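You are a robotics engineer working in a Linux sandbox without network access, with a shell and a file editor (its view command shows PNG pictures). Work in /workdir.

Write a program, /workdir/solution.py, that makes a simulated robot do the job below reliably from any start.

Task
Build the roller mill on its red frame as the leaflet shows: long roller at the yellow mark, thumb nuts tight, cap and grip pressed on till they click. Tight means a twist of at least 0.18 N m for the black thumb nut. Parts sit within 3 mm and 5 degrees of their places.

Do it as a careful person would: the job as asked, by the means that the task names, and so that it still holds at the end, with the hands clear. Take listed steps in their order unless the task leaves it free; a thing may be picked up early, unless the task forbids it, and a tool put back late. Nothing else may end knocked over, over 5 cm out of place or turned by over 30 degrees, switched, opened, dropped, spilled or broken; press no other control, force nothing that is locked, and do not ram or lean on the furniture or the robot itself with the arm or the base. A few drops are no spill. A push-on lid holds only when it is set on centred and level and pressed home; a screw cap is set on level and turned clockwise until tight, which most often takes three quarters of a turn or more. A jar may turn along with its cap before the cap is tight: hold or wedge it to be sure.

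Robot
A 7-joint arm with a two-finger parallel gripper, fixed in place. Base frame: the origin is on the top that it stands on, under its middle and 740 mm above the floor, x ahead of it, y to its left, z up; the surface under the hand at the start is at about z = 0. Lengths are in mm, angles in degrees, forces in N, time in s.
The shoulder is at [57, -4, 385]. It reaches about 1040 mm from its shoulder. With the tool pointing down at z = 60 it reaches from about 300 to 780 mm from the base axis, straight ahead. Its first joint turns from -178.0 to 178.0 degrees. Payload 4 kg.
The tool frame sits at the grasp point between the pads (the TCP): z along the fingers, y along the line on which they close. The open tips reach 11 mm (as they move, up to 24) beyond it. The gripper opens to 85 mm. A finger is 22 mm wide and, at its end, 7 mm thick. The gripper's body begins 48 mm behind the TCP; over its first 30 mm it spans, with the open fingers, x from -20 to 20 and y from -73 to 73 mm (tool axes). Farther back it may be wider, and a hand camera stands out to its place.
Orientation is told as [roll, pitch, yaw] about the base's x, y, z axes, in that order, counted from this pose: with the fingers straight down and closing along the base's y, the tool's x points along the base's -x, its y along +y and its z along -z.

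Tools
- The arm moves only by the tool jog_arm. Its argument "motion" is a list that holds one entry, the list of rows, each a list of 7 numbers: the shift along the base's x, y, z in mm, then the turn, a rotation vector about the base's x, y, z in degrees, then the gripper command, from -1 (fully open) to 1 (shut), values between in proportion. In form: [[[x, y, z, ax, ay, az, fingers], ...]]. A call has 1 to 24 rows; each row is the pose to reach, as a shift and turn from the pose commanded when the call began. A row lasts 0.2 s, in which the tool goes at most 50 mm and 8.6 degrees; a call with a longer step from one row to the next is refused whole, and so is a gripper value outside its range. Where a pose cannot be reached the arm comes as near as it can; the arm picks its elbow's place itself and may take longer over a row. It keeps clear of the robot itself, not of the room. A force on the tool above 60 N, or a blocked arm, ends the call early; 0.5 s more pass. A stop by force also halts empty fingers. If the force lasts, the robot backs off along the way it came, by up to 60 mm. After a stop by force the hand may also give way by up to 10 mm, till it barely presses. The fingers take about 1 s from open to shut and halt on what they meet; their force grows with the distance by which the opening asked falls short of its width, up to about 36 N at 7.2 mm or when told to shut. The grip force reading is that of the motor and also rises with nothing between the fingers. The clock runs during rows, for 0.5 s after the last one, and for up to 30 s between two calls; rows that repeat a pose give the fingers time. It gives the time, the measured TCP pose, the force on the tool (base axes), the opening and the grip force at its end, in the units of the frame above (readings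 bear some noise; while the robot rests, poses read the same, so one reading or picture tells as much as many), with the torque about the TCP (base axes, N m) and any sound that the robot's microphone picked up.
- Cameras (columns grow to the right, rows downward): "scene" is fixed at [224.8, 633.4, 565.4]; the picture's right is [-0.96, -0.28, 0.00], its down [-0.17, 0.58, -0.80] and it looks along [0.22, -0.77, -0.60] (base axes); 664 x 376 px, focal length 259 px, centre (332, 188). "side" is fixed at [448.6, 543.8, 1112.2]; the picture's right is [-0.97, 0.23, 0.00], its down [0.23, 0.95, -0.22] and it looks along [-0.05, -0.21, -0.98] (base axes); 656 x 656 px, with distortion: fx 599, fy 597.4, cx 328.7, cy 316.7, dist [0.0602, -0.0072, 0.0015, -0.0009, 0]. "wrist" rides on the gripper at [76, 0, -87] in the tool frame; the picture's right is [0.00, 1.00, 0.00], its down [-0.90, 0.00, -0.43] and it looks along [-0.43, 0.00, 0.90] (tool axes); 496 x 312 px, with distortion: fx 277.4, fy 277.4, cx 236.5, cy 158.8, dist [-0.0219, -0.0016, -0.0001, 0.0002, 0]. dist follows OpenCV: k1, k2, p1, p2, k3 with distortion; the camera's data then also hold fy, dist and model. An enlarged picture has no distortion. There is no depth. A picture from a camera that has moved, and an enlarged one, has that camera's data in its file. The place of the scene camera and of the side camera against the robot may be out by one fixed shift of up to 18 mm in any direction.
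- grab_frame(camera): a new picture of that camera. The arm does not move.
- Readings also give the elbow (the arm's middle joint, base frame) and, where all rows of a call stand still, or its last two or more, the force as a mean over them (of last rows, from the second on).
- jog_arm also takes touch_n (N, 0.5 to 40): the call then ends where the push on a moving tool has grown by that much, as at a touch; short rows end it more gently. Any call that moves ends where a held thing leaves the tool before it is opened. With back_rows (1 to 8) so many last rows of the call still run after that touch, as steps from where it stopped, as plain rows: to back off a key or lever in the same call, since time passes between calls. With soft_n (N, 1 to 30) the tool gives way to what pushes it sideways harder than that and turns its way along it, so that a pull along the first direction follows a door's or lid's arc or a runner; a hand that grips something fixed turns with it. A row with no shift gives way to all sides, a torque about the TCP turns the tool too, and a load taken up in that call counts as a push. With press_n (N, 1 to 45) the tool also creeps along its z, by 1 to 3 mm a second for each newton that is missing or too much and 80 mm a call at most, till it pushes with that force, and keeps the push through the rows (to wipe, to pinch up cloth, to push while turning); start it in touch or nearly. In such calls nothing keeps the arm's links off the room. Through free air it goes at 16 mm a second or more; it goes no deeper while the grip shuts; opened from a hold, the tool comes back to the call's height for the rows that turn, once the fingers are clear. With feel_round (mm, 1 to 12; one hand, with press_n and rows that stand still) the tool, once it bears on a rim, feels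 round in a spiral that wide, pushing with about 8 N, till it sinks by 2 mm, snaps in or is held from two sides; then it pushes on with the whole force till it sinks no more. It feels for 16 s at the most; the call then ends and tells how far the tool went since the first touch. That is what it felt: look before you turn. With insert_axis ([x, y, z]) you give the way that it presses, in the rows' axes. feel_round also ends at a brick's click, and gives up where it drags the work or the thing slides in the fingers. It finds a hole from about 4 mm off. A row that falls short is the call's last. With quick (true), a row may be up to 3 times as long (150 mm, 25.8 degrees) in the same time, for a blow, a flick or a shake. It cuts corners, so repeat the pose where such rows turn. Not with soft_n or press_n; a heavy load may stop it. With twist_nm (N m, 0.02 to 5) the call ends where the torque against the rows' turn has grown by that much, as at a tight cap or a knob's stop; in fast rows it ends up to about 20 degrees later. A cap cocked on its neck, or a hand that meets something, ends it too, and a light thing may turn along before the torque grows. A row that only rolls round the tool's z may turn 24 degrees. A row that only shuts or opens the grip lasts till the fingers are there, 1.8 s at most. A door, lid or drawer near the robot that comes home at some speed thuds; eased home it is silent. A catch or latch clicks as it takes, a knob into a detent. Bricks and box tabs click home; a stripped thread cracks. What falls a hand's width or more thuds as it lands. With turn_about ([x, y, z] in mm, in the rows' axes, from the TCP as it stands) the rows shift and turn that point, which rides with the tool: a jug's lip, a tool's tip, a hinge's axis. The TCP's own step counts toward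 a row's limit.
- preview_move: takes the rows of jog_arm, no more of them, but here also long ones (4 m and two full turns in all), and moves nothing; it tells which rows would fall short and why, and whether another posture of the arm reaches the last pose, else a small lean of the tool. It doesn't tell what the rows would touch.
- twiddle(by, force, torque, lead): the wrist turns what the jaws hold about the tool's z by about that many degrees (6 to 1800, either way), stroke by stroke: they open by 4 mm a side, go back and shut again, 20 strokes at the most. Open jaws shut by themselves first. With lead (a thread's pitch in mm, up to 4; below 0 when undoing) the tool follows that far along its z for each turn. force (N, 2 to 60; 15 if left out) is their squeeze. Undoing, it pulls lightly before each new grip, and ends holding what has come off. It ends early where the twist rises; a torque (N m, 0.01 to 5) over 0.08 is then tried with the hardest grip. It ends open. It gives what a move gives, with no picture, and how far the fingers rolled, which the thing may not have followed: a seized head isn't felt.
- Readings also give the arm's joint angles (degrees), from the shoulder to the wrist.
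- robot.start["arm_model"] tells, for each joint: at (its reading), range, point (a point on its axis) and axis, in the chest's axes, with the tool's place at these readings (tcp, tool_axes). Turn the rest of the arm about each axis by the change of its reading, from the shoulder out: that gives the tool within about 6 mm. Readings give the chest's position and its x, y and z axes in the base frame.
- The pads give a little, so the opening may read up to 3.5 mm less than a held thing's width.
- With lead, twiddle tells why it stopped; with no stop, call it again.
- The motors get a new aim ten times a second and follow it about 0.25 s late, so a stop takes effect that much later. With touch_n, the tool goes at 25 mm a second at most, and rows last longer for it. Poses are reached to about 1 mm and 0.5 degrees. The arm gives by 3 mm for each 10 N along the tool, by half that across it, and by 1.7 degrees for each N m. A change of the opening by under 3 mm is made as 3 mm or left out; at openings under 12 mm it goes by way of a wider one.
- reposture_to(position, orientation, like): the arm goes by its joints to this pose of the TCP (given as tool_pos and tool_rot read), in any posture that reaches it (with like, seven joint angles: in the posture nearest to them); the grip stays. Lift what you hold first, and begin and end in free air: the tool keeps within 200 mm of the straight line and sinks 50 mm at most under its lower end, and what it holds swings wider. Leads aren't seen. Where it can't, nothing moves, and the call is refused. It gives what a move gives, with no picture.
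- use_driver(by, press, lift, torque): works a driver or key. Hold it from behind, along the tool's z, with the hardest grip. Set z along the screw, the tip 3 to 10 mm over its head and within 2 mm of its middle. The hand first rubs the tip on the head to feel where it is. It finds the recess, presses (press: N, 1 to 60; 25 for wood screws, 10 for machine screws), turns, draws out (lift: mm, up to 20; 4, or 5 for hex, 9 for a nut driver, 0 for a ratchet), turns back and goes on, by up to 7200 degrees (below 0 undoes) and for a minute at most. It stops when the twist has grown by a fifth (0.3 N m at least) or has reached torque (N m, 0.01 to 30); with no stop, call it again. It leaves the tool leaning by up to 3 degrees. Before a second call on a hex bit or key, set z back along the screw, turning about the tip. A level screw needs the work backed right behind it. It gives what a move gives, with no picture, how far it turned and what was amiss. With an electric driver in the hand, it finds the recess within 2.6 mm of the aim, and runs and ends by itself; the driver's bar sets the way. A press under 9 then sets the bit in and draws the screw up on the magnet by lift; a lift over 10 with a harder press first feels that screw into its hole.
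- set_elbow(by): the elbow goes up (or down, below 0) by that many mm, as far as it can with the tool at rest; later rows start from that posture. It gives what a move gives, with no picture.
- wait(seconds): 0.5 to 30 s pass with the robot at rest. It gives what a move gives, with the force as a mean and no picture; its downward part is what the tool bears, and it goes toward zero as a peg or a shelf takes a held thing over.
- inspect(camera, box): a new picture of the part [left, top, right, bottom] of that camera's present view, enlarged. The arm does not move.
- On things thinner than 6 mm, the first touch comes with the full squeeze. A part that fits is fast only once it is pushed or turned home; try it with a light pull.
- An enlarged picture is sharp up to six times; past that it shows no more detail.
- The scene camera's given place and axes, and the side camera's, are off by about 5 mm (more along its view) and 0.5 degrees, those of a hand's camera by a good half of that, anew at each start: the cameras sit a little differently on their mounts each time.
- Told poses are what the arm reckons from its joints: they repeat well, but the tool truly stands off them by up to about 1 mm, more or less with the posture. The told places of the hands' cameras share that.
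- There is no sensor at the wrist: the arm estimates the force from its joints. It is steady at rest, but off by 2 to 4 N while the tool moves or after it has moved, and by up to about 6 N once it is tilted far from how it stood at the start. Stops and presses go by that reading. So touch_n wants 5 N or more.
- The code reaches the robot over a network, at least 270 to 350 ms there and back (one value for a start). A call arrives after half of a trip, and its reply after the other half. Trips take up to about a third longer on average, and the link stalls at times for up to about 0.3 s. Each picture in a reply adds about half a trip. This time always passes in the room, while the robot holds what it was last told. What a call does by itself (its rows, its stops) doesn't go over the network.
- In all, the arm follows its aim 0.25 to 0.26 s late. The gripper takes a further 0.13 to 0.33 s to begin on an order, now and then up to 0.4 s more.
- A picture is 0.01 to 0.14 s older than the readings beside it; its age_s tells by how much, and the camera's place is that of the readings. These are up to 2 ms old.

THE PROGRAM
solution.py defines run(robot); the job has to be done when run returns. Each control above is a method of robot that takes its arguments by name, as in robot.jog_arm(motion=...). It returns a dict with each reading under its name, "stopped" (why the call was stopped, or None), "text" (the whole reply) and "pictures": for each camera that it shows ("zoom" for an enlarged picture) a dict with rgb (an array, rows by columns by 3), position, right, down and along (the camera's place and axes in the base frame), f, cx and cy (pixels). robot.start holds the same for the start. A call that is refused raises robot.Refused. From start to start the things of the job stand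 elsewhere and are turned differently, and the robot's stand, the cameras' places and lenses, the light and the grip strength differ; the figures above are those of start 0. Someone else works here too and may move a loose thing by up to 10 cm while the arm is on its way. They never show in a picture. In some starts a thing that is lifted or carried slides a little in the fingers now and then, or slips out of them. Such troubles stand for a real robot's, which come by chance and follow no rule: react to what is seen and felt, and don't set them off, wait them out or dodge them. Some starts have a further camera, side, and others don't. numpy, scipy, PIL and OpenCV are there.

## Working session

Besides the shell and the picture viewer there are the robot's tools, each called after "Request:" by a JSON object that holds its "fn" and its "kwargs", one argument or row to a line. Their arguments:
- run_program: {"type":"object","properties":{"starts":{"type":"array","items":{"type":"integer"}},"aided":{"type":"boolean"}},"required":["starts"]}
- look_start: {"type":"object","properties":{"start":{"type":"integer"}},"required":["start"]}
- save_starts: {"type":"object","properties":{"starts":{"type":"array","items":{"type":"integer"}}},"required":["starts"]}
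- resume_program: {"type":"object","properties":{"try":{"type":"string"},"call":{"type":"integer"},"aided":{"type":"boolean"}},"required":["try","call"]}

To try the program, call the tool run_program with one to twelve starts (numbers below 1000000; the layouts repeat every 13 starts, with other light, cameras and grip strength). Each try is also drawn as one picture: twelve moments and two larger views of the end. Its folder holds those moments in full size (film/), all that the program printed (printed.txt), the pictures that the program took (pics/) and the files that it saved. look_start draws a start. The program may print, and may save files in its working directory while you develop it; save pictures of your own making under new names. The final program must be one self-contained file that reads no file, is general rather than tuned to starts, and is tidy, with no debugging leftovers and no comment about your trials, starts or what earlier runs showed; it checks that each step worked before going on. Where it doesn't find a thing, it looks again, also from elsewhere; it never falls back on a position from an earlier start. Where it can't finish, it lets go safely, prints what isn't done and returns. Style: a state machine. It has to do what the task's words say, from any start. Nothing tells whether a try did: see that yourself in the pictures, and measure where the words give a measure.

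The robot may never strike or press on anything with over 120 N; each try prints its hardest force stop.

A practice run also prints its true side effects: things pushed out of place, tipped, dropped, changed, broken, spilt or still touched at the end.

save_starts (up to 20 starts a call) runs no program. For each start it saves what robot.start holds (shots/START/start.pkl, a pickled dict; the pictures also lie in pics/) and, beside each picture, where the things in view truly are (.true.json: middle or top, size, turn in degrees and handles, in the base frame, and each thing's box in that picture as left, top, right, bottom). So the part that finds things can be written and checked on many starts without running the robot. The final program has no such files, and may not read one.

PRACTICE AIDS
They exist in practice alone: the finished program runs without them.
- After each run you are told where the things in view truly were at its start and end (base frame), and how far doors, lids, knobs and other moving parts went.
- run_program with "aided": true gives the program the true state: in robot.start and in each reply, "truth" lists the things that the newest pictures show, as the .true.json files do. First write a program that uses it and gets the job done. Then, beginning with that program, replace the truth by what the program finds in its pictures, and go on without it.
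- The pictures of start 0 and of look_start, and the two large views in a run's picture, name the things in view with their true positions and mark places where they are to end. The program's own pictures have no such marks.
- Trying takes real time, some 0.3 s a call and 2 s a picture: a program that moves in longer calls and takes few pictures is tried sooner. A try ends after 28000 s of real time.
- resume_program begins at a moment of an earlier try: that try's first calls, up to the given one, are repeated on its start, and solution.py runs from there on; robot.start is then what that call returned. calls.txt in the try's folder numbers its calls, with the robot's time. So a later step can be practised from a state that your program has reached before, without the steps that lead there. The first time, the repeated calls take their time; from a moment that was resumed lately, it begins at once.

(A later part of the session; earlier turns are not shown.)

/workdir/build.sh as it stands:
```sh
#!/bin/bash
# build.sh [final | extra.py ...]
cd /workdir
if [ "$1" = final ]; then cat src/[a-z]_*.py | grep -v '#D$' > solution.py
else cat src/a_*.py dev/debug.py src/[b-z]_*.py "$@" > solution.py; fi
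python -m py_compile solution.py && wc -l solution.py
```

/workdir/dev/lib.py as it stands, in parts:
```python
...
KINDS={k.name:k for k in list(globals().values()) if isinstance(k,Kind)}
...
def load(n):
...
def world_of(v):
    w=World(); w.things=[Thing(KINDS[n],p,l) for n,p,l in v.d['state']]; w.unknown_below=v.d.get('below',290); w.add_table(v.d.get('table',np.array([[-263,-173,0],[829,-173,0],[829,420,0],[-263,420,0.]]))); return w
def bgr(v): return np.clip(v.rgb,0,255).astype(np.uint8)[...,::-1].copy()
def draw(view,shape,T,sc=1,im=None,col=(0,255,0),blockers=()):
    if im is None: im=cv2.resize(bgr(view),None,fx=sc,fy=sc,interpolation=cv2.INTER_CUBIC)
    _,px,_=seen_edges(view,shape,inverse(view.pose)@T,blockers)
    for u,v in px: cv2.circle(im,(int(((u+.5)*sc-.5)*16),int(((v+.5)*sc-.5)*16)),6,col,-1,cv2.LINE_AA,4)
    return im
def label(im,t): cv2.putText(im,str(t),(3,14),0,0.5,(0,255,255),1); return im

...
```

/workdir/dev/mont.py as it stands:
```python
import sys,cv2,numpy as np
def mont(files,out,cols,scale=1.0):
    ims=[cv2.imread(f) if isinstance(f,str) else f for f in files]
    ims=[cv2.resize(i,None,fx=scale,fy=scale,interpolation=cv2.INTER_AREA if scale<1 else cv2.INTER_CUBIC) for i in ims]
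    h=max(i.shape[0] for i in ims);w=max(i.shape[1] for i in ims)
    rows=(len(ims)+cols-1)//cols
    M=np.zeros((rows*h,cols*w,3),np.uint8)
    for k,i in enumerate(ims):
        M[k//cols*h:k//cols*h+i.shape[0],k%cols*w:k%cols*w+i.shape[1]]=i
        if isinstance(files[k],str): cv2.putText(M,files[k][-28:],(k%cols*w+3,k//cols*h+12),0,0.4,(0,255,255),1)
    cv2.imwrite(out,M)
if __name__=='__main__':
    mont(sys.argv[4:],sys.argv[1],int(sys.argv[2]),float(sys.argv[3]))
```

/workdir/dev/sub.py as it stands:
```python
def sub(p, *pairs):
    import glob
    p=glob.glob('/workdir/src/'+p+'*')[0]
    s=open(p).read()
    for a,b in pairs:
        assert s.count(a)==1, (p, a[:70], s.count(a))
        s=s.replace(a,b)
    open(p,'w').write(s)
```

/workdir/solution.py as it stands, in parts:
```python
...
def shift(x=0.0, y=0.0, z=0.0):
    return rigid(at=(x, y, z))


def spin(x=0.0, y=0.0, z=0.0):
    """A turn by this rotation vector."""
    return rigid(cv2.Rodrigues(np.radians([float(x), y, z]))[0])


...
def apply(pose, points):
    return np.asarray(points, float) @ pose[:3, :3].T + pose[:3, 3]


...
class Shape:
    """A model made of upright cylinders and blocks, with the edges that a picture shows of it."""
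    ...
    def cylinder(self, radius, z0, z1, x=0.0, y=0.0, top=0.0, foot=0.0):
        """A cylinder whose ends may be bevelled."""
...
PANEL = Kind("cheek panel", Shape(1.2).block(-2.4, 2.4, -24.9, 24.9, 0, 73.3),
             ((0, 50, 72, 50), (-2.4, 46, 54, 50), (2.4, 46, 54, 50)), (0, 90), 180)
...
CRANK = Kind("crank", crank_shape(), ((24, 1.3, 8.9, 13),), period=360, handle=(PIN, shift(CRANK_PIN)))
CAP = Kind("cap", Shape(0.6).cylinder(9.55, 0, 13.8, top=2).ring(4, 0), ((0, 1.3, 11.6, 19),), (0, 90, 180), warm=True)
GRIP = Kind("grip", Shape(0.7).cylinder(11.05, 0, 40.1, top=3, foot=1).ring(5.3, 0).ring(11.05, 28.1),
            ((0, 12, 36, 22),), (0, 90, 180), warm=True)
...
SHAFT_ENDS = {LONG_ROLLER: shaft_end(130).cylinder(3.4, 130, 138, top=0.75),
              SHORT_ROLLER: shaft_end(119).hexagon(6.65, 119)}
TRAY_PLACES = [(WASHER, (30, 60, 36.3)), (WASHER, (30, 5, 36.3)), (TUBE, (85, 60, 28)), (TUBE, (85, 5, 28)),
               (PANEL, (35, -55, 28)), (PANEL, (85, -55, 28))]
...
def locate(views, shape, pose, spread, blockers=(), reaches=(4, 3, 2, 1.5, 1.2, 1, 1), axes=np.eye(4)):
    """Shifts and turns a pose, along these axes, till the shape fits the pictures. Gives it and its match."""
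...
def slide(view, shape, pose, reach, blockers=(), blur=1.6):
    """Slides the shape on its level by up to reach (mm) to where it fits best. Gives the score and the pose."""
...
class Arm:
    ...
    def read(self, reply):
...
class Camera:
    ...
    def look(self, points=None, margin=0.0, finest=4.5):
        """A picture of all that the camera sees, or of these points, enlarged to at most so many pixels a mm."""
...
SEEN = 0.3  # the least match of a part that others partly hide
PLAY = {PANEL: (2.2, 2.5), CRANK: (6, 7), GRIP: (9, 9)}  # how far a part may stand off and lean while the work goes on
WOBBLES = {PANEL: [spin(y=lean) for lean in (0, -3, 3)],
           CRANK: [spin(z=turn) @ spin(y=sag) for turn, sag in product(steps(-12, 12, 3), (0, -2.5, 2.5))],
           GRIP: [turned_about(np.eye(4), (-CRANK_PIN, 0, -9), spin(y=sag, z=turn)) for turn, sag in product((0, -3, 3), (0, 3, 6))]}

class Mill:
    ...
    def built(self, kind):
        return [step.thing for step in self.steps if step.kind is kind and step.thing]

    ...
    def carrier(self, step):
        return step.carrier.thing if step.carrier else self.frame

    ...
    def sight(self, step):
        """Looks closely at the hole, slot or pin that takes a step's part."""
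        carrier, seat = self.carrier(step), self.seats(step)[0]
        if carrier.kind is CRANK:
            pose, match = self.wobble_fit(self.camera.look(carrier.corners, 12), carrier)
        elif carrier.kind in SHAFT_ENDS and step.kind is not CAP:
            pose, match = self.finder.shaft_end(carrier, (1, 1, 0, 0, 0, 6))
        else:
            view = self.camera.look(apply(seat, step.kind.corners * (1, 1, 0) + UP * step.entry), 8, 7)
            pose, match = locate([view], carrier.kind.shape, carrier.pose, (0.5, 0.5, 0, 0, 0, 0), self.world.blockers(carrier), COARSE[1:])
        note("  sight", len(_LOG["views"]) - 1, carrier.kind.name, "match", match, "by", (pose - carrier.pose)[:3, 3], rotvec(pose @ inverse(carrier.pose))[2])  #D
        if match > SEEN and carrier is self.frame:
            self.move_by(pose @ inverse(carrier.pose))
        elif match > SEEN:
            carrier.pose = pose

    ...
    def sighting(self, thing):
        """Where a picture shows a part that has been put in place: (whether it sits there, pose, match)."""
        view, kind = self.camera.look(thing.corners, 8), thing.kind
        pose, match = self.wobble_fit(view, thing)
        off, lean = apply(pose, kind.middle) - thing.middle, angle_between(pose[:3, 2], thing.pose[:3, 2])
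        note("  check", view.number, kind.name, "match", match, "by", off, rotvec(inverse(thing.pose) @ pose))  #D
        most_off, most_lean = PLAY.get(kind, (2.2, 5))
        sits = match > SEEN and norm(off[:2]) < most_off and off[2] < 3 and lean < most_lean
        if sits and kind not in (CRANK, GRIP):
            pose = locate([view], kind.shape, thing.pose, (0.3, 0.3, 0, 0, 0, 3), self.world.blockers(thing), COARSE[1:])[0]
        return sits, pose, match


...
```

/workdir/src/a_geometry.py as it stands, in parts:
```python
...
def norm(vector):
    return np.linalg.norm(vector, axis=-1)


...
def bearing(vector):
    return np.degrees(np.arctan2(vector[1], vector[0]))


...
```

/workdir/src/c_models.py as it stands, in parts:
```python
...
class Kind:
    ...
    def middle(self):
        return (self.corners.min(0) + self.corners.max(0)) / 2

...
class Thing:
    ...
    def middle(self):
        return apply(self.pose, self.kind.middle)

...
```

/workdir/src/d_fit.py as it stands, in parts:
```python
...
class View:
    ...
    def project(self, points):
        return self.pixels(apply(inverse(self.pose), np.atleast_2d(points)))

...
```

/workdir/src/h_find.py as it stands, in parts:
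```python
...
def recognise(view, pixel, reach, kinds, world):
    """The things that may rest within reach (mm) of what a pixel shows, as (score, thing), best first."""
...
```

```bash
cd /workdir; export OMP_NUM_THREADS=1; python - <<'E'
exec(open('dev/sub.py').read())
sub('c_', ('''TRAY_PLACES =''','''CRANKED_END = Shape(0.5).cylinder(10.55, 120, 130).cylinder(3.4, 130, 138, top=0.75)  # the long roller's, with the crank's hub
TRAY_PLACES ='''))
sub('k_', ('''        elif carrier.kind in SHAFT_ENDS and step.kind is not CAP:
''','''        elif step.kind is CAP:
            view, blockers = self.camera.look(apply(carrier.pose, CRANKED_END.points), 14, 7), self.world.blockers(carrier, *self.built(CRANK))
            pose, match = locate([view], CRANKED_END, slide(view, CRANKED_END, carrier.pose, 4, blockers, 2.0)[1], (1, 1, 0, 0, 0, 0), blockers)
        elif carrier.kind in SHAFT_ENDS:
'''),
("GRIP: (9, 9)}","GRIP: (9, 9), CAP: (5, 5)}"),
('''WOBBLES = {PANEL: [spin(y=lean) for lean in (0, -3, 3)],
''','''WOBBLES = {PANEL: [spin(y=lean) for lean in (0, -3, 3)],
           CAP: [shift(x, y) for x, y in product((0, -2, 2), repeat=2)],
'''),
("if sits and kind not in (CRANK, GRIP):","if sits and kind not in (CRANK, GRIP, CAP):"))
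E
./build.sh; python -c "import ast;ast.parse(open('solution.py').read())"
```

```text
2195 solution.py
```

Request:
{"fn": "run_program", "kwargs": {
  "starts": [26,14,16,18,20,22]
}}

```text
start 26: the program ran to its end; ended at 1132 s after 525 calls; force stops 0; side effects: none; picture: runs/029_start26/film.png
truly, at the start (base frame, mm): bronze bush middle [414.0, 332.0, 9.0], turned 148.0 degrees; bronze bush middle [415.0, 63.0, 9.0], turned -7.0 degrees; long drive roller middle [679.0, 78.0, 69.0], turned 147.0 degrees; roller washer middle [647.0, 317.0, 39.0], turned -177.0 degrees; spacer tube middle [702.0, 319.0, 65.0], turned -177.0 degrees; cheek panel middle [707.0, 205.0, 65.0], turned -177.0 degrees; roller gear middle [-14.0, 263.0, 10.0], turned -135.0 degrees; bronze bush middle [472.0, 323.0, 9.0], turned -22.0 degrees; bronze bush middle [269.0, 394.0, 9.0], turned 139.0 degrees; short idler roller middle [579.0, 137.0, 60.0], turned 40.0 degrees; roller washer middle [649.0, 262.0, 39.0], turned -177.0 degrees; spacer tube middle [704.0, 265.0, 65.0], turned -177.0 degrees; cheek panel middle [657.0, 202.0, 65.0], turned -177.0 degrees; roller gear middle [150.0, 95.0, 10.0], turned 156.0 degrees; bearing plate middle [300.0, 48.0, 6.0], turned 174.0 degrees; crank arm middle [-126.0, 186.0, 18.0], turned -152.0 degrees
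truly, at the end (base frame, mm): bronze bush middle [358.0, 170.0, 29.0], turned -87.0 degrees; bronze bush middle [569.0, 60.0, 10.0], turned -174.0 degrees; long drive roller middle [358.0, 170.0, 93.0], turned -153.0 degrees; roller washer middle [323.0, 169.0, 101.0], turned -170.0 degrees; spacer tube middle [274.0, 170.0, 67.0], turned 134.0 degrees; cheek panel middle [298.0, 170.0, 67.0], turned -180.0 degrees; roller gear middle [-14.0, 263.0, 10.0], turned -135.0 degrees; bronze bush middle [323.0, 170.0, 29.0], turned 92.0 degrees; bronze bush middle [358.0, 170.0, 115.0], turned 30.0 degrees; short idler roller middle [323.0, 170.0, 84.0], turned 70.0 degrees; roller washer middle [357.0, 170.0, 101.0], turned 162.0 degrees; spacer tube middle [406.0, 170.0, 67.0], turned -164.0 degrees; cheek panel middle [382.0, 170.0, 67.0], turned -180.0 degrees; roller gear middle [150.0, 95.0, 10.0], turned 156.0 degrees; bearing plate middle [340.0, 170.0, 110.0], turned 180.0 degrees; crank arm middle [-126.0, 186.0, 18.0], turned -152.0 degrees
upper bush on the long roller: the arm was stopped on its way
upper bush on the short roller: there is no bush that the hand can take
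upper bush on the short roller: there is no bush that the hand can take
upper bush on the short roller: there is no bush that the hand can take
Not done: upper bush on the short roller, thumb nut at the marked side, thumb nut at the other side, gear on the long roller, gear on the short roller, crank, grip, cap

start 14: the program ran to its end; ended at 2122 s after 909 calls; force stops 0; side effects: none; picture: runs/029_start14/film.png
truly, at the start (base frame, mm): bronze bush middle [644.0, 418.0, 9.0], turned -129.0 degrees; bronze bush middle [641.0, 83.0, 9.0], turned 56.0 degrees; long drive roller middle [735.0, 135.0, 69.0], turned 125.0 degrees; roller washer middle [683.0, 337.0, 39.0], turned 178.0 degrees; spacer tube middle [738.0, 335.0, 65.0], turned 178.0 degrees; cheek panel middle [733.0, 220.0, 65.0], turned 178.0 degrees; roller gear middle [415.0, 386.0, 10.0], turned 25.0 degrees; bronze bush middle [383.0, 103.0, 9.0], turned -61.0 degrees; bronze bush middle [483.0, 129.0, 9.0], turned -26.0 degrees; short idler roller middle [595.0, 133.0, 60.0], turned 35.0 degrees; roller washer middle [680.0, 282.0, 39.0], turned 178.0 degrees; spacer tube middle [735.0, 280.0, 65.0], turned 178.0 degrees; cheek panel middle [683.0, 222.0, 65.0], turned 178.0 degrees; roller gear middle [63.0, 306.0, 10.0], turned -3.0 degrees; bearing plate middle [249.0, 103.0, 6.0], turned 164.0 degrees; crank arm middle [175.0, 251.0, 18.0], turned -61.0 degrees
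truly, at the end (base frame, mm): bronze bush middle [373.0, 220.0, 115.0], turned -128.0 degrees; bronze bush middle [407.0, 219.0, 115.0], turned 80.0 degrees; long drive roller middle [407.0, 220.0, 93.0], turned -178.0 degrees; roller washer middle [373.0, 219.0, 101.0], turned -137.0 degrees; spacer tube middle [324.0, 220.0, 67.0], turned 119.0 degrees; cheek panel middle [348.0, 220.0, 67.0], turned 0.0 degrees; roller gear middle [407.0, 219.0, 134.0], turned -1.0 degrees; bronze bush middle [373.0, 220.0, 29.0], turned 179.0 degrees; bronze bush middle [407.0, 220.0, 29.0], turned -5.0 degrees; short idler roller middle [373.0, 219.0, 84.0], turned 74.0 degrees; roller washer middle [407.0, 219.0, 101.0], turned -163.0 degrees; spacer tube middle [456.0, 220.0, 67.0], turned 135.0 degrees; cheek panel middle [432.0, 220.0, 67.0], turned 180.0 degrees; roller gear middle [373.0, 219.0, 134.0], turned -105.0 degrees; bearing plate middle [390.0, 220.0, 110.0], turned -180.0 degrees; crank arm middle [423.0, 249.0, 161.0], turned 61.0 degrees
bearing plate: the hand was stopped on its way
bearing plate: the arm was stopped on its way
gear on the short roller: the part would not go in
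crank: the hand was stopped on its way
grip: the hand was stopped on its way
The mill is built.

start 16: the program ran to its end; ended at 2155 s after 737 calls; force stops 0; side effects: none; picture: runs/029_start16/film.png
truly, at the start (base frame, mm): bronze bush middle [357.0, 435.0, 9.0], turned 121.0 degrees; bronze bush middle [506.0, 493.0, 9.0], turned 87.0 degrees; long drive roller middle [705.0, 185.0, 69.0], turned -128.0 degrees; roller washer middle [698.0, 397.0, 39.0], turned 173.0 degrees; spacer tube middle [753.0, 390.0, 65.0], turned 173.0 degrees; cheek panel middle [738.0, 276.0, 65.0], turned 173.0 degrees; roller gear middle [455.0, 162.0, 10.0], turned 164.0 degrees; bronze bush middle [491.0, 363.0, 9.0], turned -66.0 degrees; bronze bush middle [487.0, 257.0, 23.0], turned -34.0 degrees; short idler roller middle [589.0, 125.0, 60.0], turned -35.0 degrees; roller washer middle [691.0, 342.0, 39.0], turned 173.0 degrees; spacer tube middle [746.0, 335.0, 65.0], turned 173.0 degrees; cheek panel middle [689.0, 282.0, 65.0], turned 173.0 degrees; roller gear middle [35.0, 480.0, 10.0], turned 87.0 degrees; bearing plate middle [261.0, 138.0, 6.0], turned 19.0 degrees; crank arm middle [114.0, 458.0, 18.0], turned 78.0 degrees
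truly, at the end (base frame, mm): bronze bush middle [407.0, 270.0, 115.0], turned 99.0 degrees; bronze bush middle [373.0, 270.0, 115.0], turned 80.0 degrees; long drive roller middle [407.0, 269.0, 93.0], turned -98.0 degrees; roller washer middle [372.0, 270.0, 101.0], turned 145.0 degrees; spacer tube middle [324.0, 270.0, 67.0], turned 133.0 degrees; cheek panel middle [349.0, 270.0, 67.0], turned 0.0 degrees; roller gear middle [455.0, 162.0, 10.0], turned 164.0 degrees; bronze bush middle [373.0, 270.0, 29.0], turned -95.0 degrees; bronze bush middle [407.0, 270.0, 29.0], turned -20.0 degrees; short idler roller middle [373.0, 270.0, 84.0], turned -5.0 degrees; roller washer middle [407.0, 269.0, 101.0], turned -173.0 degrees; spacer tube middle [456.0, 270.0, 67.0], turned 134.0 degrees; cheek panel middle [431.0, 270.0, 67.0], turned -180.0 degrees; roller gear middle [35.0, 480.0, 10.0], turned 87.0 degrees; bearing plate middle [390.0, 270.0, 110.0], turned 0.0 degrees; crank arm middle [114.0, 458.0, 18.0], turned 78.0 degrees
thumb nut at the other side: the nut did not run down and tighten
thumb nut at the other side: the hand was stopped on its way
thumb nut at the other side: the hand was stopped on its way
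thumb nut at the other side: the hand was stopped on its way
thumb nut at the other side: the hand was stopped on its way
thumb nut at the other side: the hand was stopped on its way
thumb nut at the other side: the hand was stopped on its way
thumb nut at the other side: the hand was stopped on its way
Not done: thumb nut at the other side, gear on the long roller, gear on the short roller, crank, grip, cap

start 18: the program ran to its end; ended at 559 s after 248 calls; force stops 0; side effects: none; picture: runs/029_start18/film.png
truly, at the start (base frame, mm): bronze bush middle [420.0, -195.0, 9.0], turned -96.0 degrees; bronze bush middle [692.0, 12.0, 9.0], turned 80.0 degrees; long drive roller middle [560.0, -312.0, 69.0], turned 61.0 degrees; roller washer middle [744.0, -205.0, 39.0], turned 136.0 degrees; spacer tube middle [783.0, -243.0, 65.0], turned 136.0 degrees; cheek panel middle [703.0, -326.0, 65.0], turned 136.0 degrees; roller gear middle [330.0, -85.0, 10.0], turned -54.0 degrees; bronze bush middle [813.0, -150.0, 9.0], turned 49.0 degrees; bronze bush middle [523.0, -3.0, 9.0], turned -65.0 degrees; short idler roller middle [478.0, -250.0, 60.0], turned 36.0 degrees; roller washer middle [705.0, -244.0, 39.0], turned 136.0 degrees; spacer tube middle [745.0, -283.0, 65.0], turned 136.0 degrees; cheek panel middle [667.0, -291.0, 65.0], turned 136.0 degrees; roller gear middle [303.0, 246.0, 10.0], turned 103.0 degrees; bearing plate middle [218.0, 152.0, 6.0], turned 163.0 degrees; crank arm middle [257.0, 292.0, 18.0], turned 44.0 degrees
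truly, at the end (base frame, mm): bronze bush middle [433.0, -239.0, 9.0], turned 124.0 degrees; bronze bush middle [419.0, -37.0, 29.0], turned 48.0 degrees; long drive roller middle [560.0, -312.0, 69.0], turned 61.0 degrees; roller washer middle [744.0, -205.0, 39.0], turned 136.0 degrees; spacer tube middle [783.0, -243.0, 65.0], turned 136.0 degrees; cheek panel middle [461.0, -79.0, 67.0], turned 135.0 degrees; roller gear middle [330.0, -85.0, 10.0], turned -54.0 degrees; bronze bush middle [813.0, -150.0, 9.0], turned 49.0 degrees; bronze bush middle [444.0, -62.0, 29.0], turned -99.0 degrees; short idler roller middle [478.0, -250.0, 60.0], turned 36.0 degrees; roller washer middle [705.0, -244.0, 39.0], turned 136.0 degrees; spacer tube middle [745.0, -283.0, 65.0], turned 136.0 degrees; cheek panel middle [562.0, -133.0, 5.0], turned -164.0 degrees; roller gear middle [303.0, 246.0, 10.0], turned 103.0 degrees; bearing plate middle [218.0, 152.0, 6.0], turned 163.0 degrees; crank arm middle [257.0, 292.0, 18.0], turned 44.0 degrees
bush at the other side: the hand was stopped on its way
cheek panel at the marked side: the arm was stopped on its way
cheek panel at the other side: there is no cheek panel that the hand can take
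cheek panel at the other side: there is no cheek panel that the hand can take
cheek panel at the other side: there is no cheek panel that the hand can take
Not done: cheek panel at the other side, long roller, short roller, washer on the long roller, washer on the short roller, spacer tube at the marked side, spacer tube at the other side, bearing plate, upper bush on the long roller, upper bush on the short roller, thumb nut at the marked side, thumb nut at the other side, gear on the long roller, gear on the short roller, crank, grip, cap

start 20: the program ran to its end; ended at 959 s after 415 calls; force stops 0; side effects: none; picture: runs/029_start20/film.png
truly, at the start (base frame, mm): bronze bush middle [365.0, 373.0, 9.0], turned 88.0 degrees; bronze bush middle [536.0, 294.0, 9.0], turned 145.0 degrees; long drive roller middle [656.0, 167.0, 69.0], turned 33.0 degrees; roller washer middle [696.0, 374.0, 39.0], turned 176.0 degrees; spacer tube middle [751.0, 370.0, 65.0], turned 176.0 degrees; cheek panel middle [743.0, 255.0, 65.0], turned 176.0 degrees; roller gear middle [161.0, 403.0, 10.0], turned -103.0 degrees; bronze bush middle [751.0, 176.0, 9.0], turned 20.0 degrees; bronze bush middle [774.0, 460.0, 9.0], turned -94.0 degrees; short idler roller middle [577.0, 166.0, 60.0], turned 13.0 degrees; roller washer middle [692.0, 319.0, 39.0], turned 176.0 degrees; spacer tube middle [747.0, 315.0, 65.0], turned 176.0 degrees; cheek panel middle [693.0, 259.0, 65.0], turned 176.0 degrees; roller gear middle [-61.0, 326.0, 10.0], turned -62.0 degrees; bearing plate middle [90.0, 301.0, 6.0], turned -170.0 degrees; crank arm middle [408.0, 425.0, 18.0], turned 70.0 degrees
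truly, at the end (base frame, mm): bronze bush middle [365.0, 373.0, 9.0], turned 88.0 degrees; bronze bush middle [536.0, 294.0, 9.0], turned 145.0 degrees; long drive roller middle [407.0, 270.0, 93.0], turned 63.0 degrees; roller washer middle [696.0, 374.0, 39.0], turned 176.0 degrees; spacer tube middle [751.0, 370.0, 65.0], turned 176.0 degrees; cheek panel middle [348.0, 270.0, 67.0], turned 0.0 degrees; roller gear middle [161.0, 403.0, 10.0], turned -103.0 degrees; bronze bush middle [407.0, 270.0, 29.0], turned 50.0 degrees; bronze bush middle [373.0, 270.0, 29.0], turned 51.0 degrees; short idler roller middle [589.0, 98.0, 16.0], turned -14.0 degrees; roller washer middle [692.0, 319.0, 39.0], turned 176.0 degrees; spacer tube middle [747.0, 315.0, 65.0], turned 176.0 degrees; cheek panel middle [432.0, 270.0, 67.0], turned -180.0 degrees; roller gear middle [-61.0, 326.0, 10.0], turned -62.0 degrees; bearing plate middle [90.0, 301.0, 6.0], turned -170.0 degrees; crank arm middle [408.0, 425.0, 18.0], turned 70.0 degrees
short roller: the arm was stopped on its way
short roller: the short roller is no longer there
short roller: the arm was stopped on its way
short roller: the short roller is no longer there
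short roller: there is no short roller that the hand can take
Not done: short roller, washer on the long roller, washer on the short roller, spacer tube at the marked side, spacer tube at the other side, bearing plate, upper bush on the long roller, upper bush on the short roller, thumb nut at the marked side, thumb nut at the other side, gear on the long roller, gear on the short roller, crank, grip, cap

start 22: the program ran to its end; ended at 1489 s after 618 calls; force stops 0; side effects: none; picture: runs/029_start22/film.png
truly, at the start (base frame, mm): bronze bush middle [469.0, 25.0, 9.0], turned -119.0 degrees; bronze bush middle [602.0, 24.0, 9.0], turned 139.0 degrees; long drive roller middle [559.0, -35.0, 69.0], turned 7.0 degrees; roller washer middle [736.0, 259.0, 39.0], turned 179.0 degrees; spacer tube middle [791.0, 258.0, 65.0], turned 179.0 degrees; cheek panel middle [790.0, 143.0, 65.0], turned 179.0 degrees; roller gear middle [381.0, 294.0, 10.0], turned 136.0 degrees; bronze bush middle [457.0, 231.0, 9.0], turned -175.0 degrees; bronze bush middle [392.0, 25.0, 9.0], turned -110.0 degrees; short idler roller middle [519.0, 33.0, 16.0], turned -179.0 degrees; roller washer middle [736.0, 204.0, 39.0], turned 179.0 degrees; spacer tube middle [791.0, 203.0, 65.0], turned 179.0 degrees; cheek panel middle [740.0, 144.0, 65.0], turned 179.0 degrees; roller gear middle [192.0, 241.0, 10.0], turned -110.0 degrees; bearing plate middle [230.0, -14.0, 6.0], turned -176.0 degrees; crank arm middle [150.0, 132.0, 18.0], turned -135.0 degrees
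truly, at the end (base frame, mm): bronze bush middle [373.0, 120.0, 29.0], turned 1.0 degrees; bronze bush middle [373.0, 120.0, 115.0], turned 140.0 degrees; long drive roller middle [407.0, 119.0, 93.0], turned 37.0 degrees; roller washer middle [373.0, 120.0, 101.0], turned 176.0 degrees; spacer tube middle [324.0, 120.0, 67.0], turned -30.0 degrees; cheek panel middle [349.0, 120.0, 67.0], turned 0.0 degrees; roller gear middle [381.0, 294.0, 10.0], turned 136.0 degrees; bronze bush middle [407.0, 119.0, 115.0], turned 160.0 degrees; bronze bush middle [407.0, 119.0, 29.0], turned 145.0 degrees; short idler roller middle [372.0, 120.0, 84.0], turned -169.0 degrees; roller washer middle [407.0, 119.0, 101.0], turned -173.0 degrees; spacer tube middle [456.0, 120.0, 67.0], turned 150.0 degrees; cheek panel middle [432.0, 120.0, 67.0], turned -180.0 degrees; roller gear middle [192.0, 241.0, 10.0], turned -110.0 degrees; bearing plate middle [390.0, 120.0, 110.0], turned 180.0 degrees; crank arm middle [150.0, 132.0, 18.0], turned -135.0 degrees
thumb nut at the marked side: the nut did not run down and tighten
thumb nut at the marked side: the hand was stopped on its way
thumb nut at the marked side: the hand was stopped on its way
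thumb nut at the marked side: the hand was stopped on its way
thumb nut at the marked side: the hand was stopped on its way
thumb nut at the marked side: the hand was stopped on its way
thumb nut at the marked side: the hand was stopped on its way
thumb nut at the marked side: the hand was stopped on its way
Not done: thumb nut at the marked side, thumb nut at the other side, gear on the long roller, gear on the short roller, crank, grip, cap
```

```bash
cd /workdir; for s in 26 14 18 20; do echo "=== $s"; grep -B3 TROUBLE runs/029_start$s/log.txt | grep -E "read|TROUBLE" | grep -E "TROUBLE|stopped|left|heard" | cut -c1-300; done
```

```text
=== 26
[393]    read 821.4 [347.7 269.7 169.7] F [ 0.1  0.  -0.4] gap 0.0 the held thing left the tool; the commanded pose is now the measured one heard: thud
[393] TROUBLE the arm was stopped on its way
[726] TROUBLE there is no bush that the hand can take
[731] TROUBLE there is no bush that the hand can take
[736] TROUBLE there is no bush that the hand can take
=== 14
[348]    read 758.9 [250.5 102.6  48.9] F [0.5 0.7 1.3] gap 19.9 stopped in row 7: the held thing left the tool; the commanded pose is now the measured one stopped in row 7: the held thing left the tool; the commanded pose is now the measured one
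[348] TROUBLE the hand was stopped on its way
[369]    read 816.8 [270.5 107.6  84.2] F [1.6 0.7 1.5] gap 24.5 the held thing left the tool; the commanded pose is now the measured one 
[369] TROUBLE the arm was stopped on its way
[751]    read 1662.7 [373.2 219.4 164.7] F [-2.1  1.4  1.4] gap 19.7 stopped in row 6: the force on the tool changed by as much as was asked; the commanded pose now lies on the row's line, as far along as the tool got stopped in row 6: the force on the tool changed by as much as was asked; the comma
[751] TROUBLE the part would not go in
[781]    read 1724.3 [168.3 262.9  78.2] F [ 0.3 -0.9  1.2] gap 0.0 stopped in row 14: the held thing left the tool; the commanded pose is now the measured one stopped in row 14: the held thing left the tool; the commanded pose is now the measured one
[781] TROUBLE the hand was stopped on its way
[839]    read 1876.0 [172.5 376.6  52.3] F [ 0.4  0.6 -0.1] gap 0.0 stopped in row 6: the held thing left the tool; the commanded pose is now the measured one stopped in row 6: the held thing left the tool; the commanded pose is now the measured one
[839] TROUBLE the hand was stopped on its way
=== 18
[119]    read 193.2 [ 421.2 -195.5   83.4] F [-0.6  0.3  0.3] gap 0.0 stopped in row 13: the held thing left the tool; the commanded pose is now the measured one stopped in row 13: the held thing left the tool; the commanded pose is now the measured one
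[119] TROUBLE the hand was stopped on its way
[156]    read 286.4 [557.4 -94.1 171.5] F [0.7 0.2 1. ] gap 23.9 the held thing left the tool; the commanded pose is now the measured one heard: thud
[156] TROUBLE the arm was stopped on its way
[319] TROUBLE there is no cheek panel that the hand can take
[339] TROUBLE there is no cheek panel that the hand can take
[363] TROUBLE there is no cheek panel that the hand can take
=== 20
[226]    read 415.8 [442.2 234.1 243.2] F [ 0.3 -0.5  0.1] gap 0.0 the held thing left the tool; the commanded pose is now the measured one 
[226] TROUBLE the arm was stopped on its way
[313] TROUBLE the short roller is no longer there
[459]    read 808.5 [605.8 155.1 112.5] F [0.2 0.6 0.4] gap 23.2 the held thing left the tool; the commanded pose is now the measured one 
[459] TROUBLE the arm was stopped on its way
[463] TROUBLE the short roller is no longer there
[572] TROUBLE there is no short roller that the hand can take
```

```bash
cd /workdir; n=$(grep -n "TROUBLE" runs/029_start16/log.txt | head -1 | cut -d: -f1); sed -n "$((n-34)),$((n+32))p" runs/029_start16/log.txt | cut -c1-250
```

```text
[966]    read 1684.8 [216.2 457.6  76.7] F [ 1.5 -0.3  0.1] gap 41.2  
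[966]    read 1688.2 [216.  457.1  28.3] F [-0.6  0.1  1.2] gap 41.2  
[967]    read 1690.5 [216.  457.2  28.7] F [-0.8  0.5  1.4] gap 27.6  
[968]    read 1692.9 [216.1 457.7  52.5] F [ 0.5 -0.1 -1.9] gap 27.6  
[968]    read 1694.2 [216.1 457.7  52.5] F [ 0.5 -0.3 -2. ] gap 27.6  
[969]   load 178 thumb nut match 0.71 by [-0.03  0.06  0.09] [ 0.17  0.13 -0.  ] gap 27.6 F -2.0
[969] STATE FIT thumb nut at the other side
[969]   travel 1 legs to [325.04 270.25 194.18] [ 45.53  27.57   0.   116.43  -0.05  36.19 -60.87] []
[971]    read 1699.3 [324.4 270.1 194.6] F [-0.5  0.7 -1.6] gap 27.6  
[971]    read 1700.7 [325.2 269.9 194.2] F [-0.8  0.7 -1.6] gap 27.6  
[971]   load 179 thumb nut match 0.69 by [-0.05 -0.04  0.09] [ 0.17  0.07 -0.  ] gap 27.6 F -1.6
[972]   mill 180 match 0.94 by [-0.08 -0.03 -1.11] 0.03 z 104.25
[972]   sight 181 frame match 0.52 by [-0.4  -0.18  0.  ] 0.0
[973]    read 1705.2 [324.8 269.7 160. ] F [ 0.7 -0.1  1.7] gap 27.6  
[974]    read 1706.7 [324.9 269.8 160.4] F [ 0.7 -0.1  1.7] gap 27.6  
[974]     settle [-0.27  0.21  0.06] [ 0.23  0.13 -0.05]
[974]    read 1708.0 [324.  269.8 160.7] F [ 0.5 -0.4  1.1] gap 27.6  
[974]    read 1709.4 [324.  269.8 160.7] F [ 0.5 -0.4  1.2] gap 27.6  
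[974]     settle [ 0.63  0.21 -0.24] [-0.48 -0.19 -0.05]
[975]    read 1710.9 [325.1 271.  160.4] F [ 0.7 -0.6  0.5] gap 27.6  
[975]    read 1712.2 [325.  270.9 160.5] F [ 0.7 -0.5  0.3] gap 27.6  
[976]    read 1714.8 [324.8 270.3 152.2] F [0.1 0.1 2.6] gap 27.6  
[976]   lowered to [0.23 0.17 7.05] above 6.5 F [0.1 0.1 2.6]
[996]    read 1778.1 [325.3 270.1 150.6] F [ 0.4  0.3 -0.5] gap 41.2  fingers rolled: 880.0 | strokes: 6
[996]   nut now at [0.26 0.39 5.44] [  79.4   41.1   49.6  120.4  -49.6   41.3 -172.1]
[996]    read 1779.3 [324.9 269.1 150.6] F [ 0.9  1.1 -0.1] gap 41.2  
[1016]    read 1840.3 [324.3 270.1 149. ] F [-0.1  0.6  0. ] gap 41.2  fingers rolled: 720.0 | strokes: 5
[1016]   nut now at [-0.92  0.17  3.85] [  80.9   42.6   52.   120.   -51.    43.4 -170.7]
[1016]    read 1841.4 [324.9 269.8 149.1] F [-0.2  0.2 -0.3] gap 41.2  
[1044]    read 1907.3 [324.9 270.1 148.3] F [-0.3  0.8 -1.2] gap 41.2 the twist at the wrist rose to the torque asked for fingers rolled: 578.0 | strokes: 6
[1044]   nut now at [0.54 0.3  3.15] [ 45.2  33.5  -0.7 118.8   1.8  27.7 -24. ]
[1045]    read 1908.3 [324.9 270.1 148.3] F [-0.4  1.  -1.3] gap 41.2  
[1071]    read 1971.0 [324.5 269.8 150.6] F [-0.5  1.2 -0.1] gap 41.2  fingers rolled: -780.0 | strokes: 5
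[1072]    read 1973.4 [324.5 269.8 150.6] F [-0.3  1.4  0. ] gap 27.2  
[1072] TROUBLE the nut did not run down and tighten
[1072] STATE RECOVER thumb nut at the other side
[1073]    read 1974.8 [324.5 269.8 150.6] F [-0.4  1.5 -0.1] gap 27.2  
[1073]    read 1976.4 [324.5 269.8 150.8] F [-0.6  1.2 -0.2] gap 27.2 stopped in row 4: the force on the tool changed by as much as was asked; the commanded pose now lies on the row's line, as far along as the tool got stopped in row 4: the force on 
[1074]    read 1978.5 [324.5 269.8 150.8] F [-0.7  1.6 -0.4] gap 41.2  
[1074]    read 1980.2 [324.4 269.6 165.8] F [-0.6  0.3 -1.1] gap 41.2  
[1075]    read 1981.8 [324.9 269.9 180.5] F [-0.7  1.  -2.2] gap 41.2  
[1075] STATE FIND_PARTS thumb nut at the other side
[1075] STATE PLAN thumb nut at the other side
[1075]   plan thumb nut [324.34 269.58 129.97] tilt 0.04 lean 0.04 direct Care(wary=6, room=0.8, air=18.0, drops=(0, 1))
[1075] STATE TAKE thumb nut at the other side
[1075]    read 1983.6 [324.9 269.9 180.5] F [-0.8  1.2 -2.2] gap 41.2  
[1075]   travel 2 legs to [324.3  269.58 198.7 ] [ 45.59  26.82   0.   116.56   0.05  36.6    7.27] [[324.0, 225.0, 229.0]]
[1077]    read 1988.7 [292.7 208.9 176.6] F [ 0.5  1.  -1.2] gap 41.2  
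[1078]    read 1993.7 [324.  225.3 228.5] F [-0.8 -0.2 -1.3] gap 41.2  
[1078]    read 1995.1 [323.7 269.1 198. ] F [ 0.3 -0.2 -0.5] gap 41.2  
[1078]    read 1996.5 [324.5 269.3 198.7] F [ 0.3  0.1 -1.3] gap 41.2  
[1079]   upended 0.37 as it is 0.52
[1079]   refit 183 thumb nut match 0.52 by [1.93 2.12 0.02] [-0.    0.   -0.01]
[1079]    read 1998.3 [326.3 271.4 198.6] F [-0.2  0.4 -0.6] gap 41.2  
[1080]    read 2001.8 [326.3 271.4 150.6] F [-0.5  1.3  1.2] gap 41.2  
[1080]    read 2004.1 [326.1 271.6 150.7] F [-1.2  1.9  1.4] gap 27.2  
[1081]    read 2005.7 [326.  271.6 150.8] F [-0.3  1.4  0.7] gap 27.2 stopped in row 3: the force on the tool changed by as much as was asked; the commanded pose now lies on the row's line, as far along as the tool got stopped in row 3: the force on 
[1081] TROUBLE the hand was stopped on its way
[1081] STATE RECOVER thumb nut at the other side
[1082]    read 2007.1 [326.  271.6 150.8] F [-0.1  0.9  0.8] gap 27.2  
[1082]    read 2008.7 [326.  271.7 150.8] F [0.  0.9 0.9] gap 27.2 stopped in row 4: the force on the tool changed by as much as was asked; the commanded pose now lies on the row's line, as far along as the tool got stopped in row 4: the force on the
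[1083]    read 2010.9 [326.  271.7 150.7] F [-0.2  0.8  0.6] gap 41.2  
[1083]    read 2012.5 [325.9 271.3 165.6] F [-0.9  0.7 -1.8] gap 41.2  
[1083]    read 2014.3 [326.1 271.3 180.5] F [ 0.2  0.3 -2.3] gap 41.2  
[1083] STATE FIND_PARTS thumb nut at the other side
[1083] STATE PLAN thumb nut at the other side
[1084]   plan thumb nut [326.1  271.89 130.09] tilt 0.14 lean 0.14 direct Care(wary=6, room=0.8, air=18.0, drops=(0, 1))
```

```bash
cd /workdir; n=$(grep -n "TROUBLE" runs/029_start26/log.txt | head -1 | cut -d: -f1); tail -n +$((n-6)) runs/029_start26/log.txt | grep -v "read\|settle" | cut -c1-200 | awk '{c[$2]++; if($2!="travel") print}' | head -90
```

```text
[392]   load 129 bush match 0.78 by [-0.01 -0.02 -0.1 ] [-0.07  0.03 -0.  ] gap 22.1 F 1.4
[392] STATE FIT upper bush on the long roller
[393] TROUBLE the arm was stopped on its way
[393] STATE RECOVER upper bush on the long roller
[394] STATE FIND_PARTS upper bush on the long roller
[397]   identify 131 [342.95 280.03  10.  ] [('bush', 0, 0.63), ('bush', 73, 0.18), ('bush', 73, 0.14)]
[397] found bush [344.26 280.62   8.97] 0.0
[397] STATE PLAN upper bush on the long roller
[398]   plan bush [344.26 280.62   8.97] tilt 0.0 lean 0.0 direct Care(wary=6, room=0.8, air=18.0, drops=(0, 1))
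[398] STATE TAKE upper bush on the long roller
[400]   upended 0.26 as it is 0.74
[400]   refit 132 bush match 0.74 by [0.22 0.04 0.01] [ 0. -0. -0.]
[404]   load 133 bush match 0.84 by [ 0.12 -0.05 -0.21] [ 0.01 -0.19 -0.  ] gap 22.1 F 1.2
[404] STATE FIT upper bush on the long roller
[407]   load 134 bush match 0.72 by [ 0.11 -0.01 -0.13] [0.09 0.09 0.  ] gap 22.1 F -0.5
[407]   mill 135 match 0.84 by [-0.03  0.1  -0.05] 0.06 z 103.49
[408]   sight 136 long roller match 0.64 by [ 0.47 -0.35  0.  ] 0.14
[413]   lowered to [0.31 0.27 0.84] above 0 F [ 1.1 -1.9  2.3]
[415] STATE CHECK upper bush on the long roller
[415]   check 138 bush match 0.76 by [-0.02 -0.11  0.54] [ 0.02 -0.04 -0.  ]
[415] STATE PLAN upper bush on the long roller
[418]   plan bush [414.77  62.9    8.94] tilt 180.0 lean 52.5 stage Care(wary=6, room=0.8, air=18.0, drops=(0, 1, 2.5, 4))
[418] STATE TAKE upper bush on the short roller
[421]   upended 0.23 as it is 0.61
[421]   refit 139 bush match 0.61 by [ 2.04  0.32 -0.05] [-0.  0.  0.]
[425]   load 140 bush match 0.59 by [-0.54  0.03  0.56] [-0.04 -0.17  0.21] gap 16.0 F -0.1
[425] STATE PUT_DOWN upper bush on the short roller
[430]   load 141 bush match 0.62 by [-0.23  0.09  0.59] [ 0.14  0.48 -0.71] gap 15.1 F 2.2
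[432] STATE FIND_PARTS upper bush on the short roller
[435]   identify 143 [568.27  59.93  10.  ] [('bush', 73, 0.2), ('bush', 0, 0.16), ('bush', 73, 0.1)]
[436]   identify None [ 558.99 -222.07   10.  ] []
[439]   identify 145 [ 557.36 -222.88   10.  ] [('bush', 73, 0.23), ('bush', 180, 0.09), ('bush', 73, 0.05)]
[444]   identify 148 [568.76  56.79  10.  ] [('bush', 73, 0.28), ('bush', 73, 0.25), ('bush', 180, 0.17)]
[449]   identify 151 [ 555.38 -224.42   10.  ] [('bush', 73, 0.28), ('bush', 0, 0.13), ('bush', 180, 0.1)]
[453]   identify None [ 58.48 295.34  10.  ] []
[461]   identify 155 [569.3  58.   10. ] [('bush', 73, 0.35), ('bush', 73, 0.21), ('bush', 180, 0.14)]
[463]   identify 157 [568.77  58.53  10.  ] [('bush', 73, 0.38), ('bush', 73, 0.18), ('bush', 180, 0.13)]
[472]   no route to [-121.89 -155.49  357.06] [-151.65  -12.25    0.    127.96  -11.18   57.27   57.13]
[482]   no route to [-125.08 -147.18  357.06] [-126.37   -9.77    0.    126.19   13.21   60.81  -79.81]
[493]   no route to [-125.74 -149.09  357.06] [-129.15  -12.52    0.    128.15   11.06   57.22  -56.27]
[502]   no route to [-123.66 -154.51  357.06] [-146.89  -14.32    0.    129.33   -6.64   54.44   30.26]
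[513]   no route to [-125.7  -151.11  357.06] [-134.13  -14.48    0.    129.43    6.41   54.39  -29.12]
[524]   no route to [ -57.08 -171.77  424.13] [-139.8   -19.68    0.    119.64  -10.76   74.21   62.2 ]
[533]   no route to [-182.17 -107.34  349.2 ] [-126.56   -3.07    0.    127.     28.84   61.   -108.74]
[543]   no route to [-169.47  -84.7   349.2 ] [-129.46  -13.84    0.    135.26   29.65   53.66  -87.34]
[555]   no route to [-165.97  -59.09  418.2 ] [-148.16  -27.91    0.    128.57   15.13   58.63  -37.38]
[566]   no route to [-165.27  -59.09  349.2 ] [-147.97  -23.82    0.    140.31   18.99   43.53  -43.56]
[574]   no route to [-170.13  -84.47  418.2 ] [-129.69  -18.69    0.    124.36   25.5    67.55  -78.78]
[581]   identify 159 [568.94  58.39  10.  ] [('bush', 73, 0.35), ('bush', 73, 0.27), ('bush', 180, 0.17)]
[590]   no route to [   3.81 -184.39  357.06] [-126.41  -14.82    0.    129.65  -13.23   65.01   92.  ]
[600]   no route to [   5.08 -182.82  357.06] [-125.66  -11.64    0.    127.54  -12.48   67.86  110.76]
[609]   no route to [  -5.7  -181.11  357.06] [-140.04  -21.7   -30.    130.61   -1.88   60.44  -48.1 ]
[618]   no route to [  -5.74 -179.09  357.06] [-133.36  -17.08  -30.    128.7     3.56   63.27  -77.28]
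[627]   no route to [  -4.98 -182.99  357.06] [-150.75  -26.19  -30.    132.08  -10.52   59.78  -13.51]
[636]   no route to [-149.42 -172.02  348.06] [-140.6    -0.85    0.    118.98    0.     61.88  100.6 ]
[645]   no route to [-139.47 -144.7   349.2 ] [-112.     -8.04    0.    131.2    29.36   59.46 -103.74]
[654]   no route to [-135.97 -119.09  418.2 ] [-118.69  -23.91    0.    126.96   23.89   66.28  -68.98]
[663]   no route to [-135.27 -119.09  349.2 ] [-118.43  -19.38    0.    138.35   28.12   52.05  -77.34]
[672]   no route to [-140.75  -93.83  418.2 ] [-147.76  -31.37    0.    129.71    6.11   57.31  -14.43]
[680]   no route to [-160.71   21.3   348.06] [-150.29  -10.25   30.    125.98    5.73   63.04   57.28]
[688]   no route to [-134.76   11.52  348.06] [-144.34  -15.3    30.    128.98    8.4    64.59   69.83]
[704]   REFUSED [-47.3  -7.5   2.5 125.1   7.   66.9 -72.5] -> [ -93.04  -11.67    0.18  129.21   10.87   75.   -110.  ]
[707]   no route to [-82.2   26.34 418.2 ] [-131.46  -27.23    0.    128.32   23.64   87.57 -111.37]
[710]   no route to [-106.13   16.56  349.2 ] [-141.95  -11.49    0.    133.72   23.14   71.63 -128.12]
[717]   identify 162 [568.32  59.77  10.  ] [('bush', 73, 0.28), ('bush', 73, 0.23), ('bush', 180, 0.14)]
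[718]   identify 163 [ 558.73 -220.05   10.  ] [('bush', 73, 0.43), ('bush', 0, 0.17), ('bush', 73, 0.04)]
[718] found bush [ 552.58 -215.55   10.09] 73.0
[718] STATE PLAN upper bush on the short roller
[726] TROUBLE there is no bush that the hand can take
[726] STATE RECOVER upper bush on the short roller
[726] STATE FIND_PARTS upper bush on the short roller
[726] STATE PLAN upper bush on the short roller
[731] TROUBLE there is no bush that the hand can take
[731] STATE RECOVER upper bush on the short roller
[731] STATE FIND_PARTS upper bush on the short roller
[731] STATE PLAN upper bush on the short roller
[736] TROUBLE there is no bush that the hand can take
[736] STATE FINISH upper bush on the short roller
```

View /workdir/runs/029_start26/film.png

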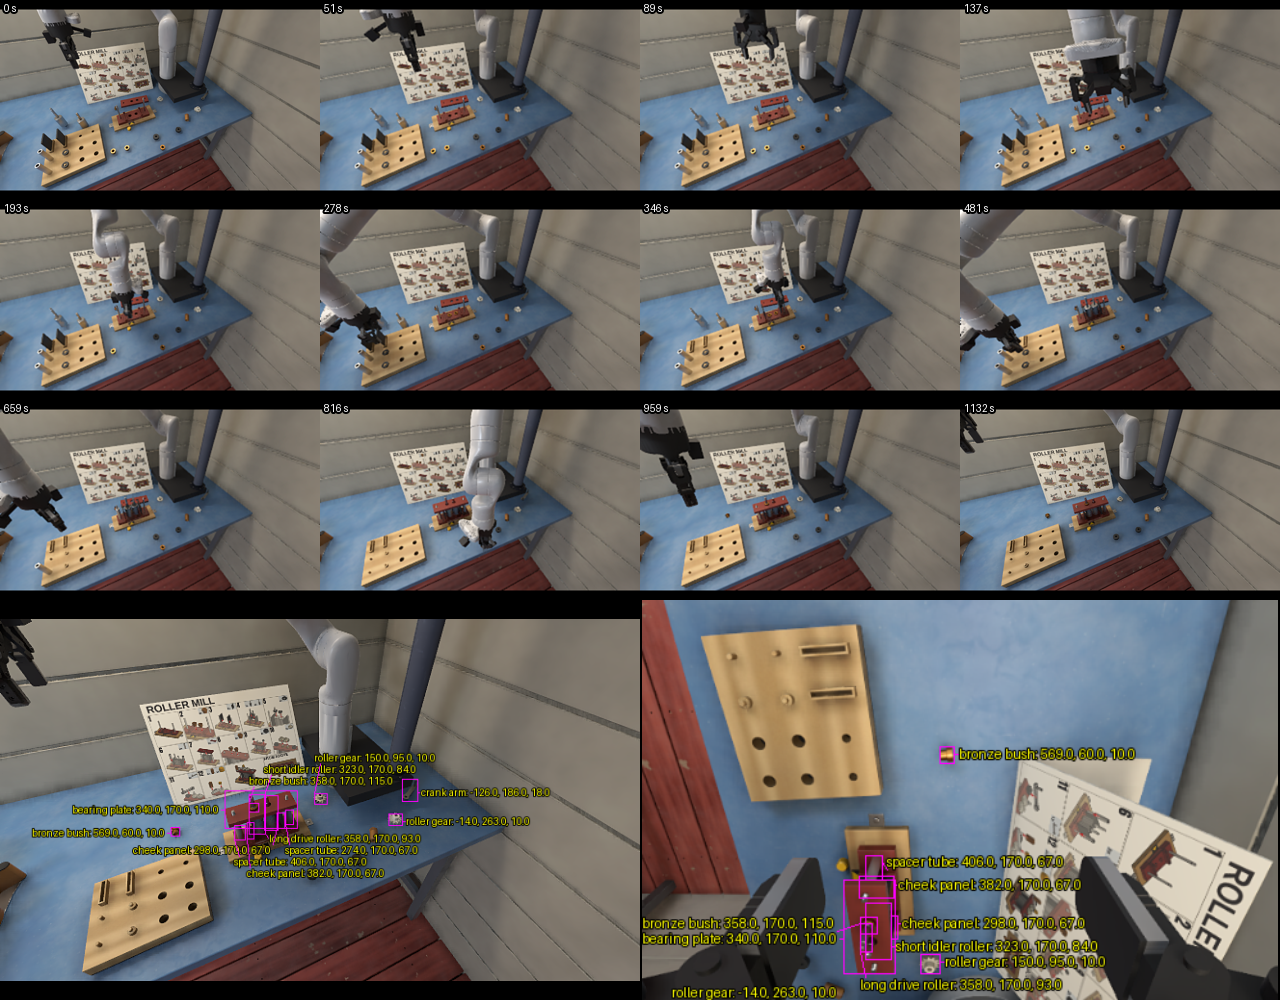

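```bash
cd /workdir; export OMP_NUM_THREADS=1; cat > dev/y7.py <<'E'
# y7.py RUN "[views]" "[x,y,z]" kindname : recognise in these views and draw the best
exec(open('dev/lib.py').read())
V=load(sys.argv[1]); at=np.array(eval(sys.argv[3]),float); kinds=[KINDS[k] for k in sys.argv[4].split(',')]; ims=[]
for i in eval(sys.argv[2]):
    v=V[i]; w=world_of(v); w.things=[t for t in w.things if not (t.loose and norm(t.middle-at)<25)]
    f=recognise(v,v.project(at)[0],float(os.environ.get('R',15)),kinds,w)
    print(i,[(t.kind.name,round(t.tilt),round(float(s),2),t.middle.round(1).tolist(),round(bearing(t.pose[:3,2]))) for s,t in f[:3]])
    ims.append(label(draw(v,f[0][1].kind.shape,f[0][1].pose,blockers=w.blockers()) if f else bgr(v),i))
mont(ims,'view/a.png',3)
E
python dev/y7.py 29_26 "[143,148,155,157,159,162]" "[569,59,10]" bush
```

```text
143 [('bush', 73, 0.2, [568.9, 61.2, 10.1], 11), ('bush', 0, 0.16, [569.1, 59.5, 9.0], -122), ('bush', 180, 0.14, [568.4, 60.9, 9.0], 161)]
148 [('bush', 73, 0.28, [568.1, 57.2, 10.1], 70), ('bush', 73, 0.27, [568.5, 56.5, 10.1], 80), ('bush', 73, 0.24, [569.3, 58.5, 10.1], -82)]
155 [('bush', 73, 0.36, [569.2, 57.8, 10.0], -94), ('bush', 73, 0.3, [564.7, 57.8, 10.1], -101), ('bush', 73, 0.24, [570.1, 57.4, 10.1], 155)]
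157 [('bush', 73, 0.38, [568.6, 58.3, 10.1], -92), ('bush', 73, 0.33, [572.5, 59.0, 10.1], -84), ('bush', 73, 0.2, [570.0, 57.9, 10.1], 155)]
159 [('bush', 73, 0.35, [568.9, 58.7, 10.1], -90), ('bush', 73, 0.29, [564.3, 58.3, 10.1], -103), ('bush', 73, 0.28, [571.3, 58.7, 10.1], -84)]
162 [('bush', 73, 0.27, [567.0, 60.5, 10.0], -176), ('bush', 73, 0.26, [566.6, 61.5, 10.1], 175), ('bush', 73, 0.24, [565.9, 59.3, 10.1], 22)]
```

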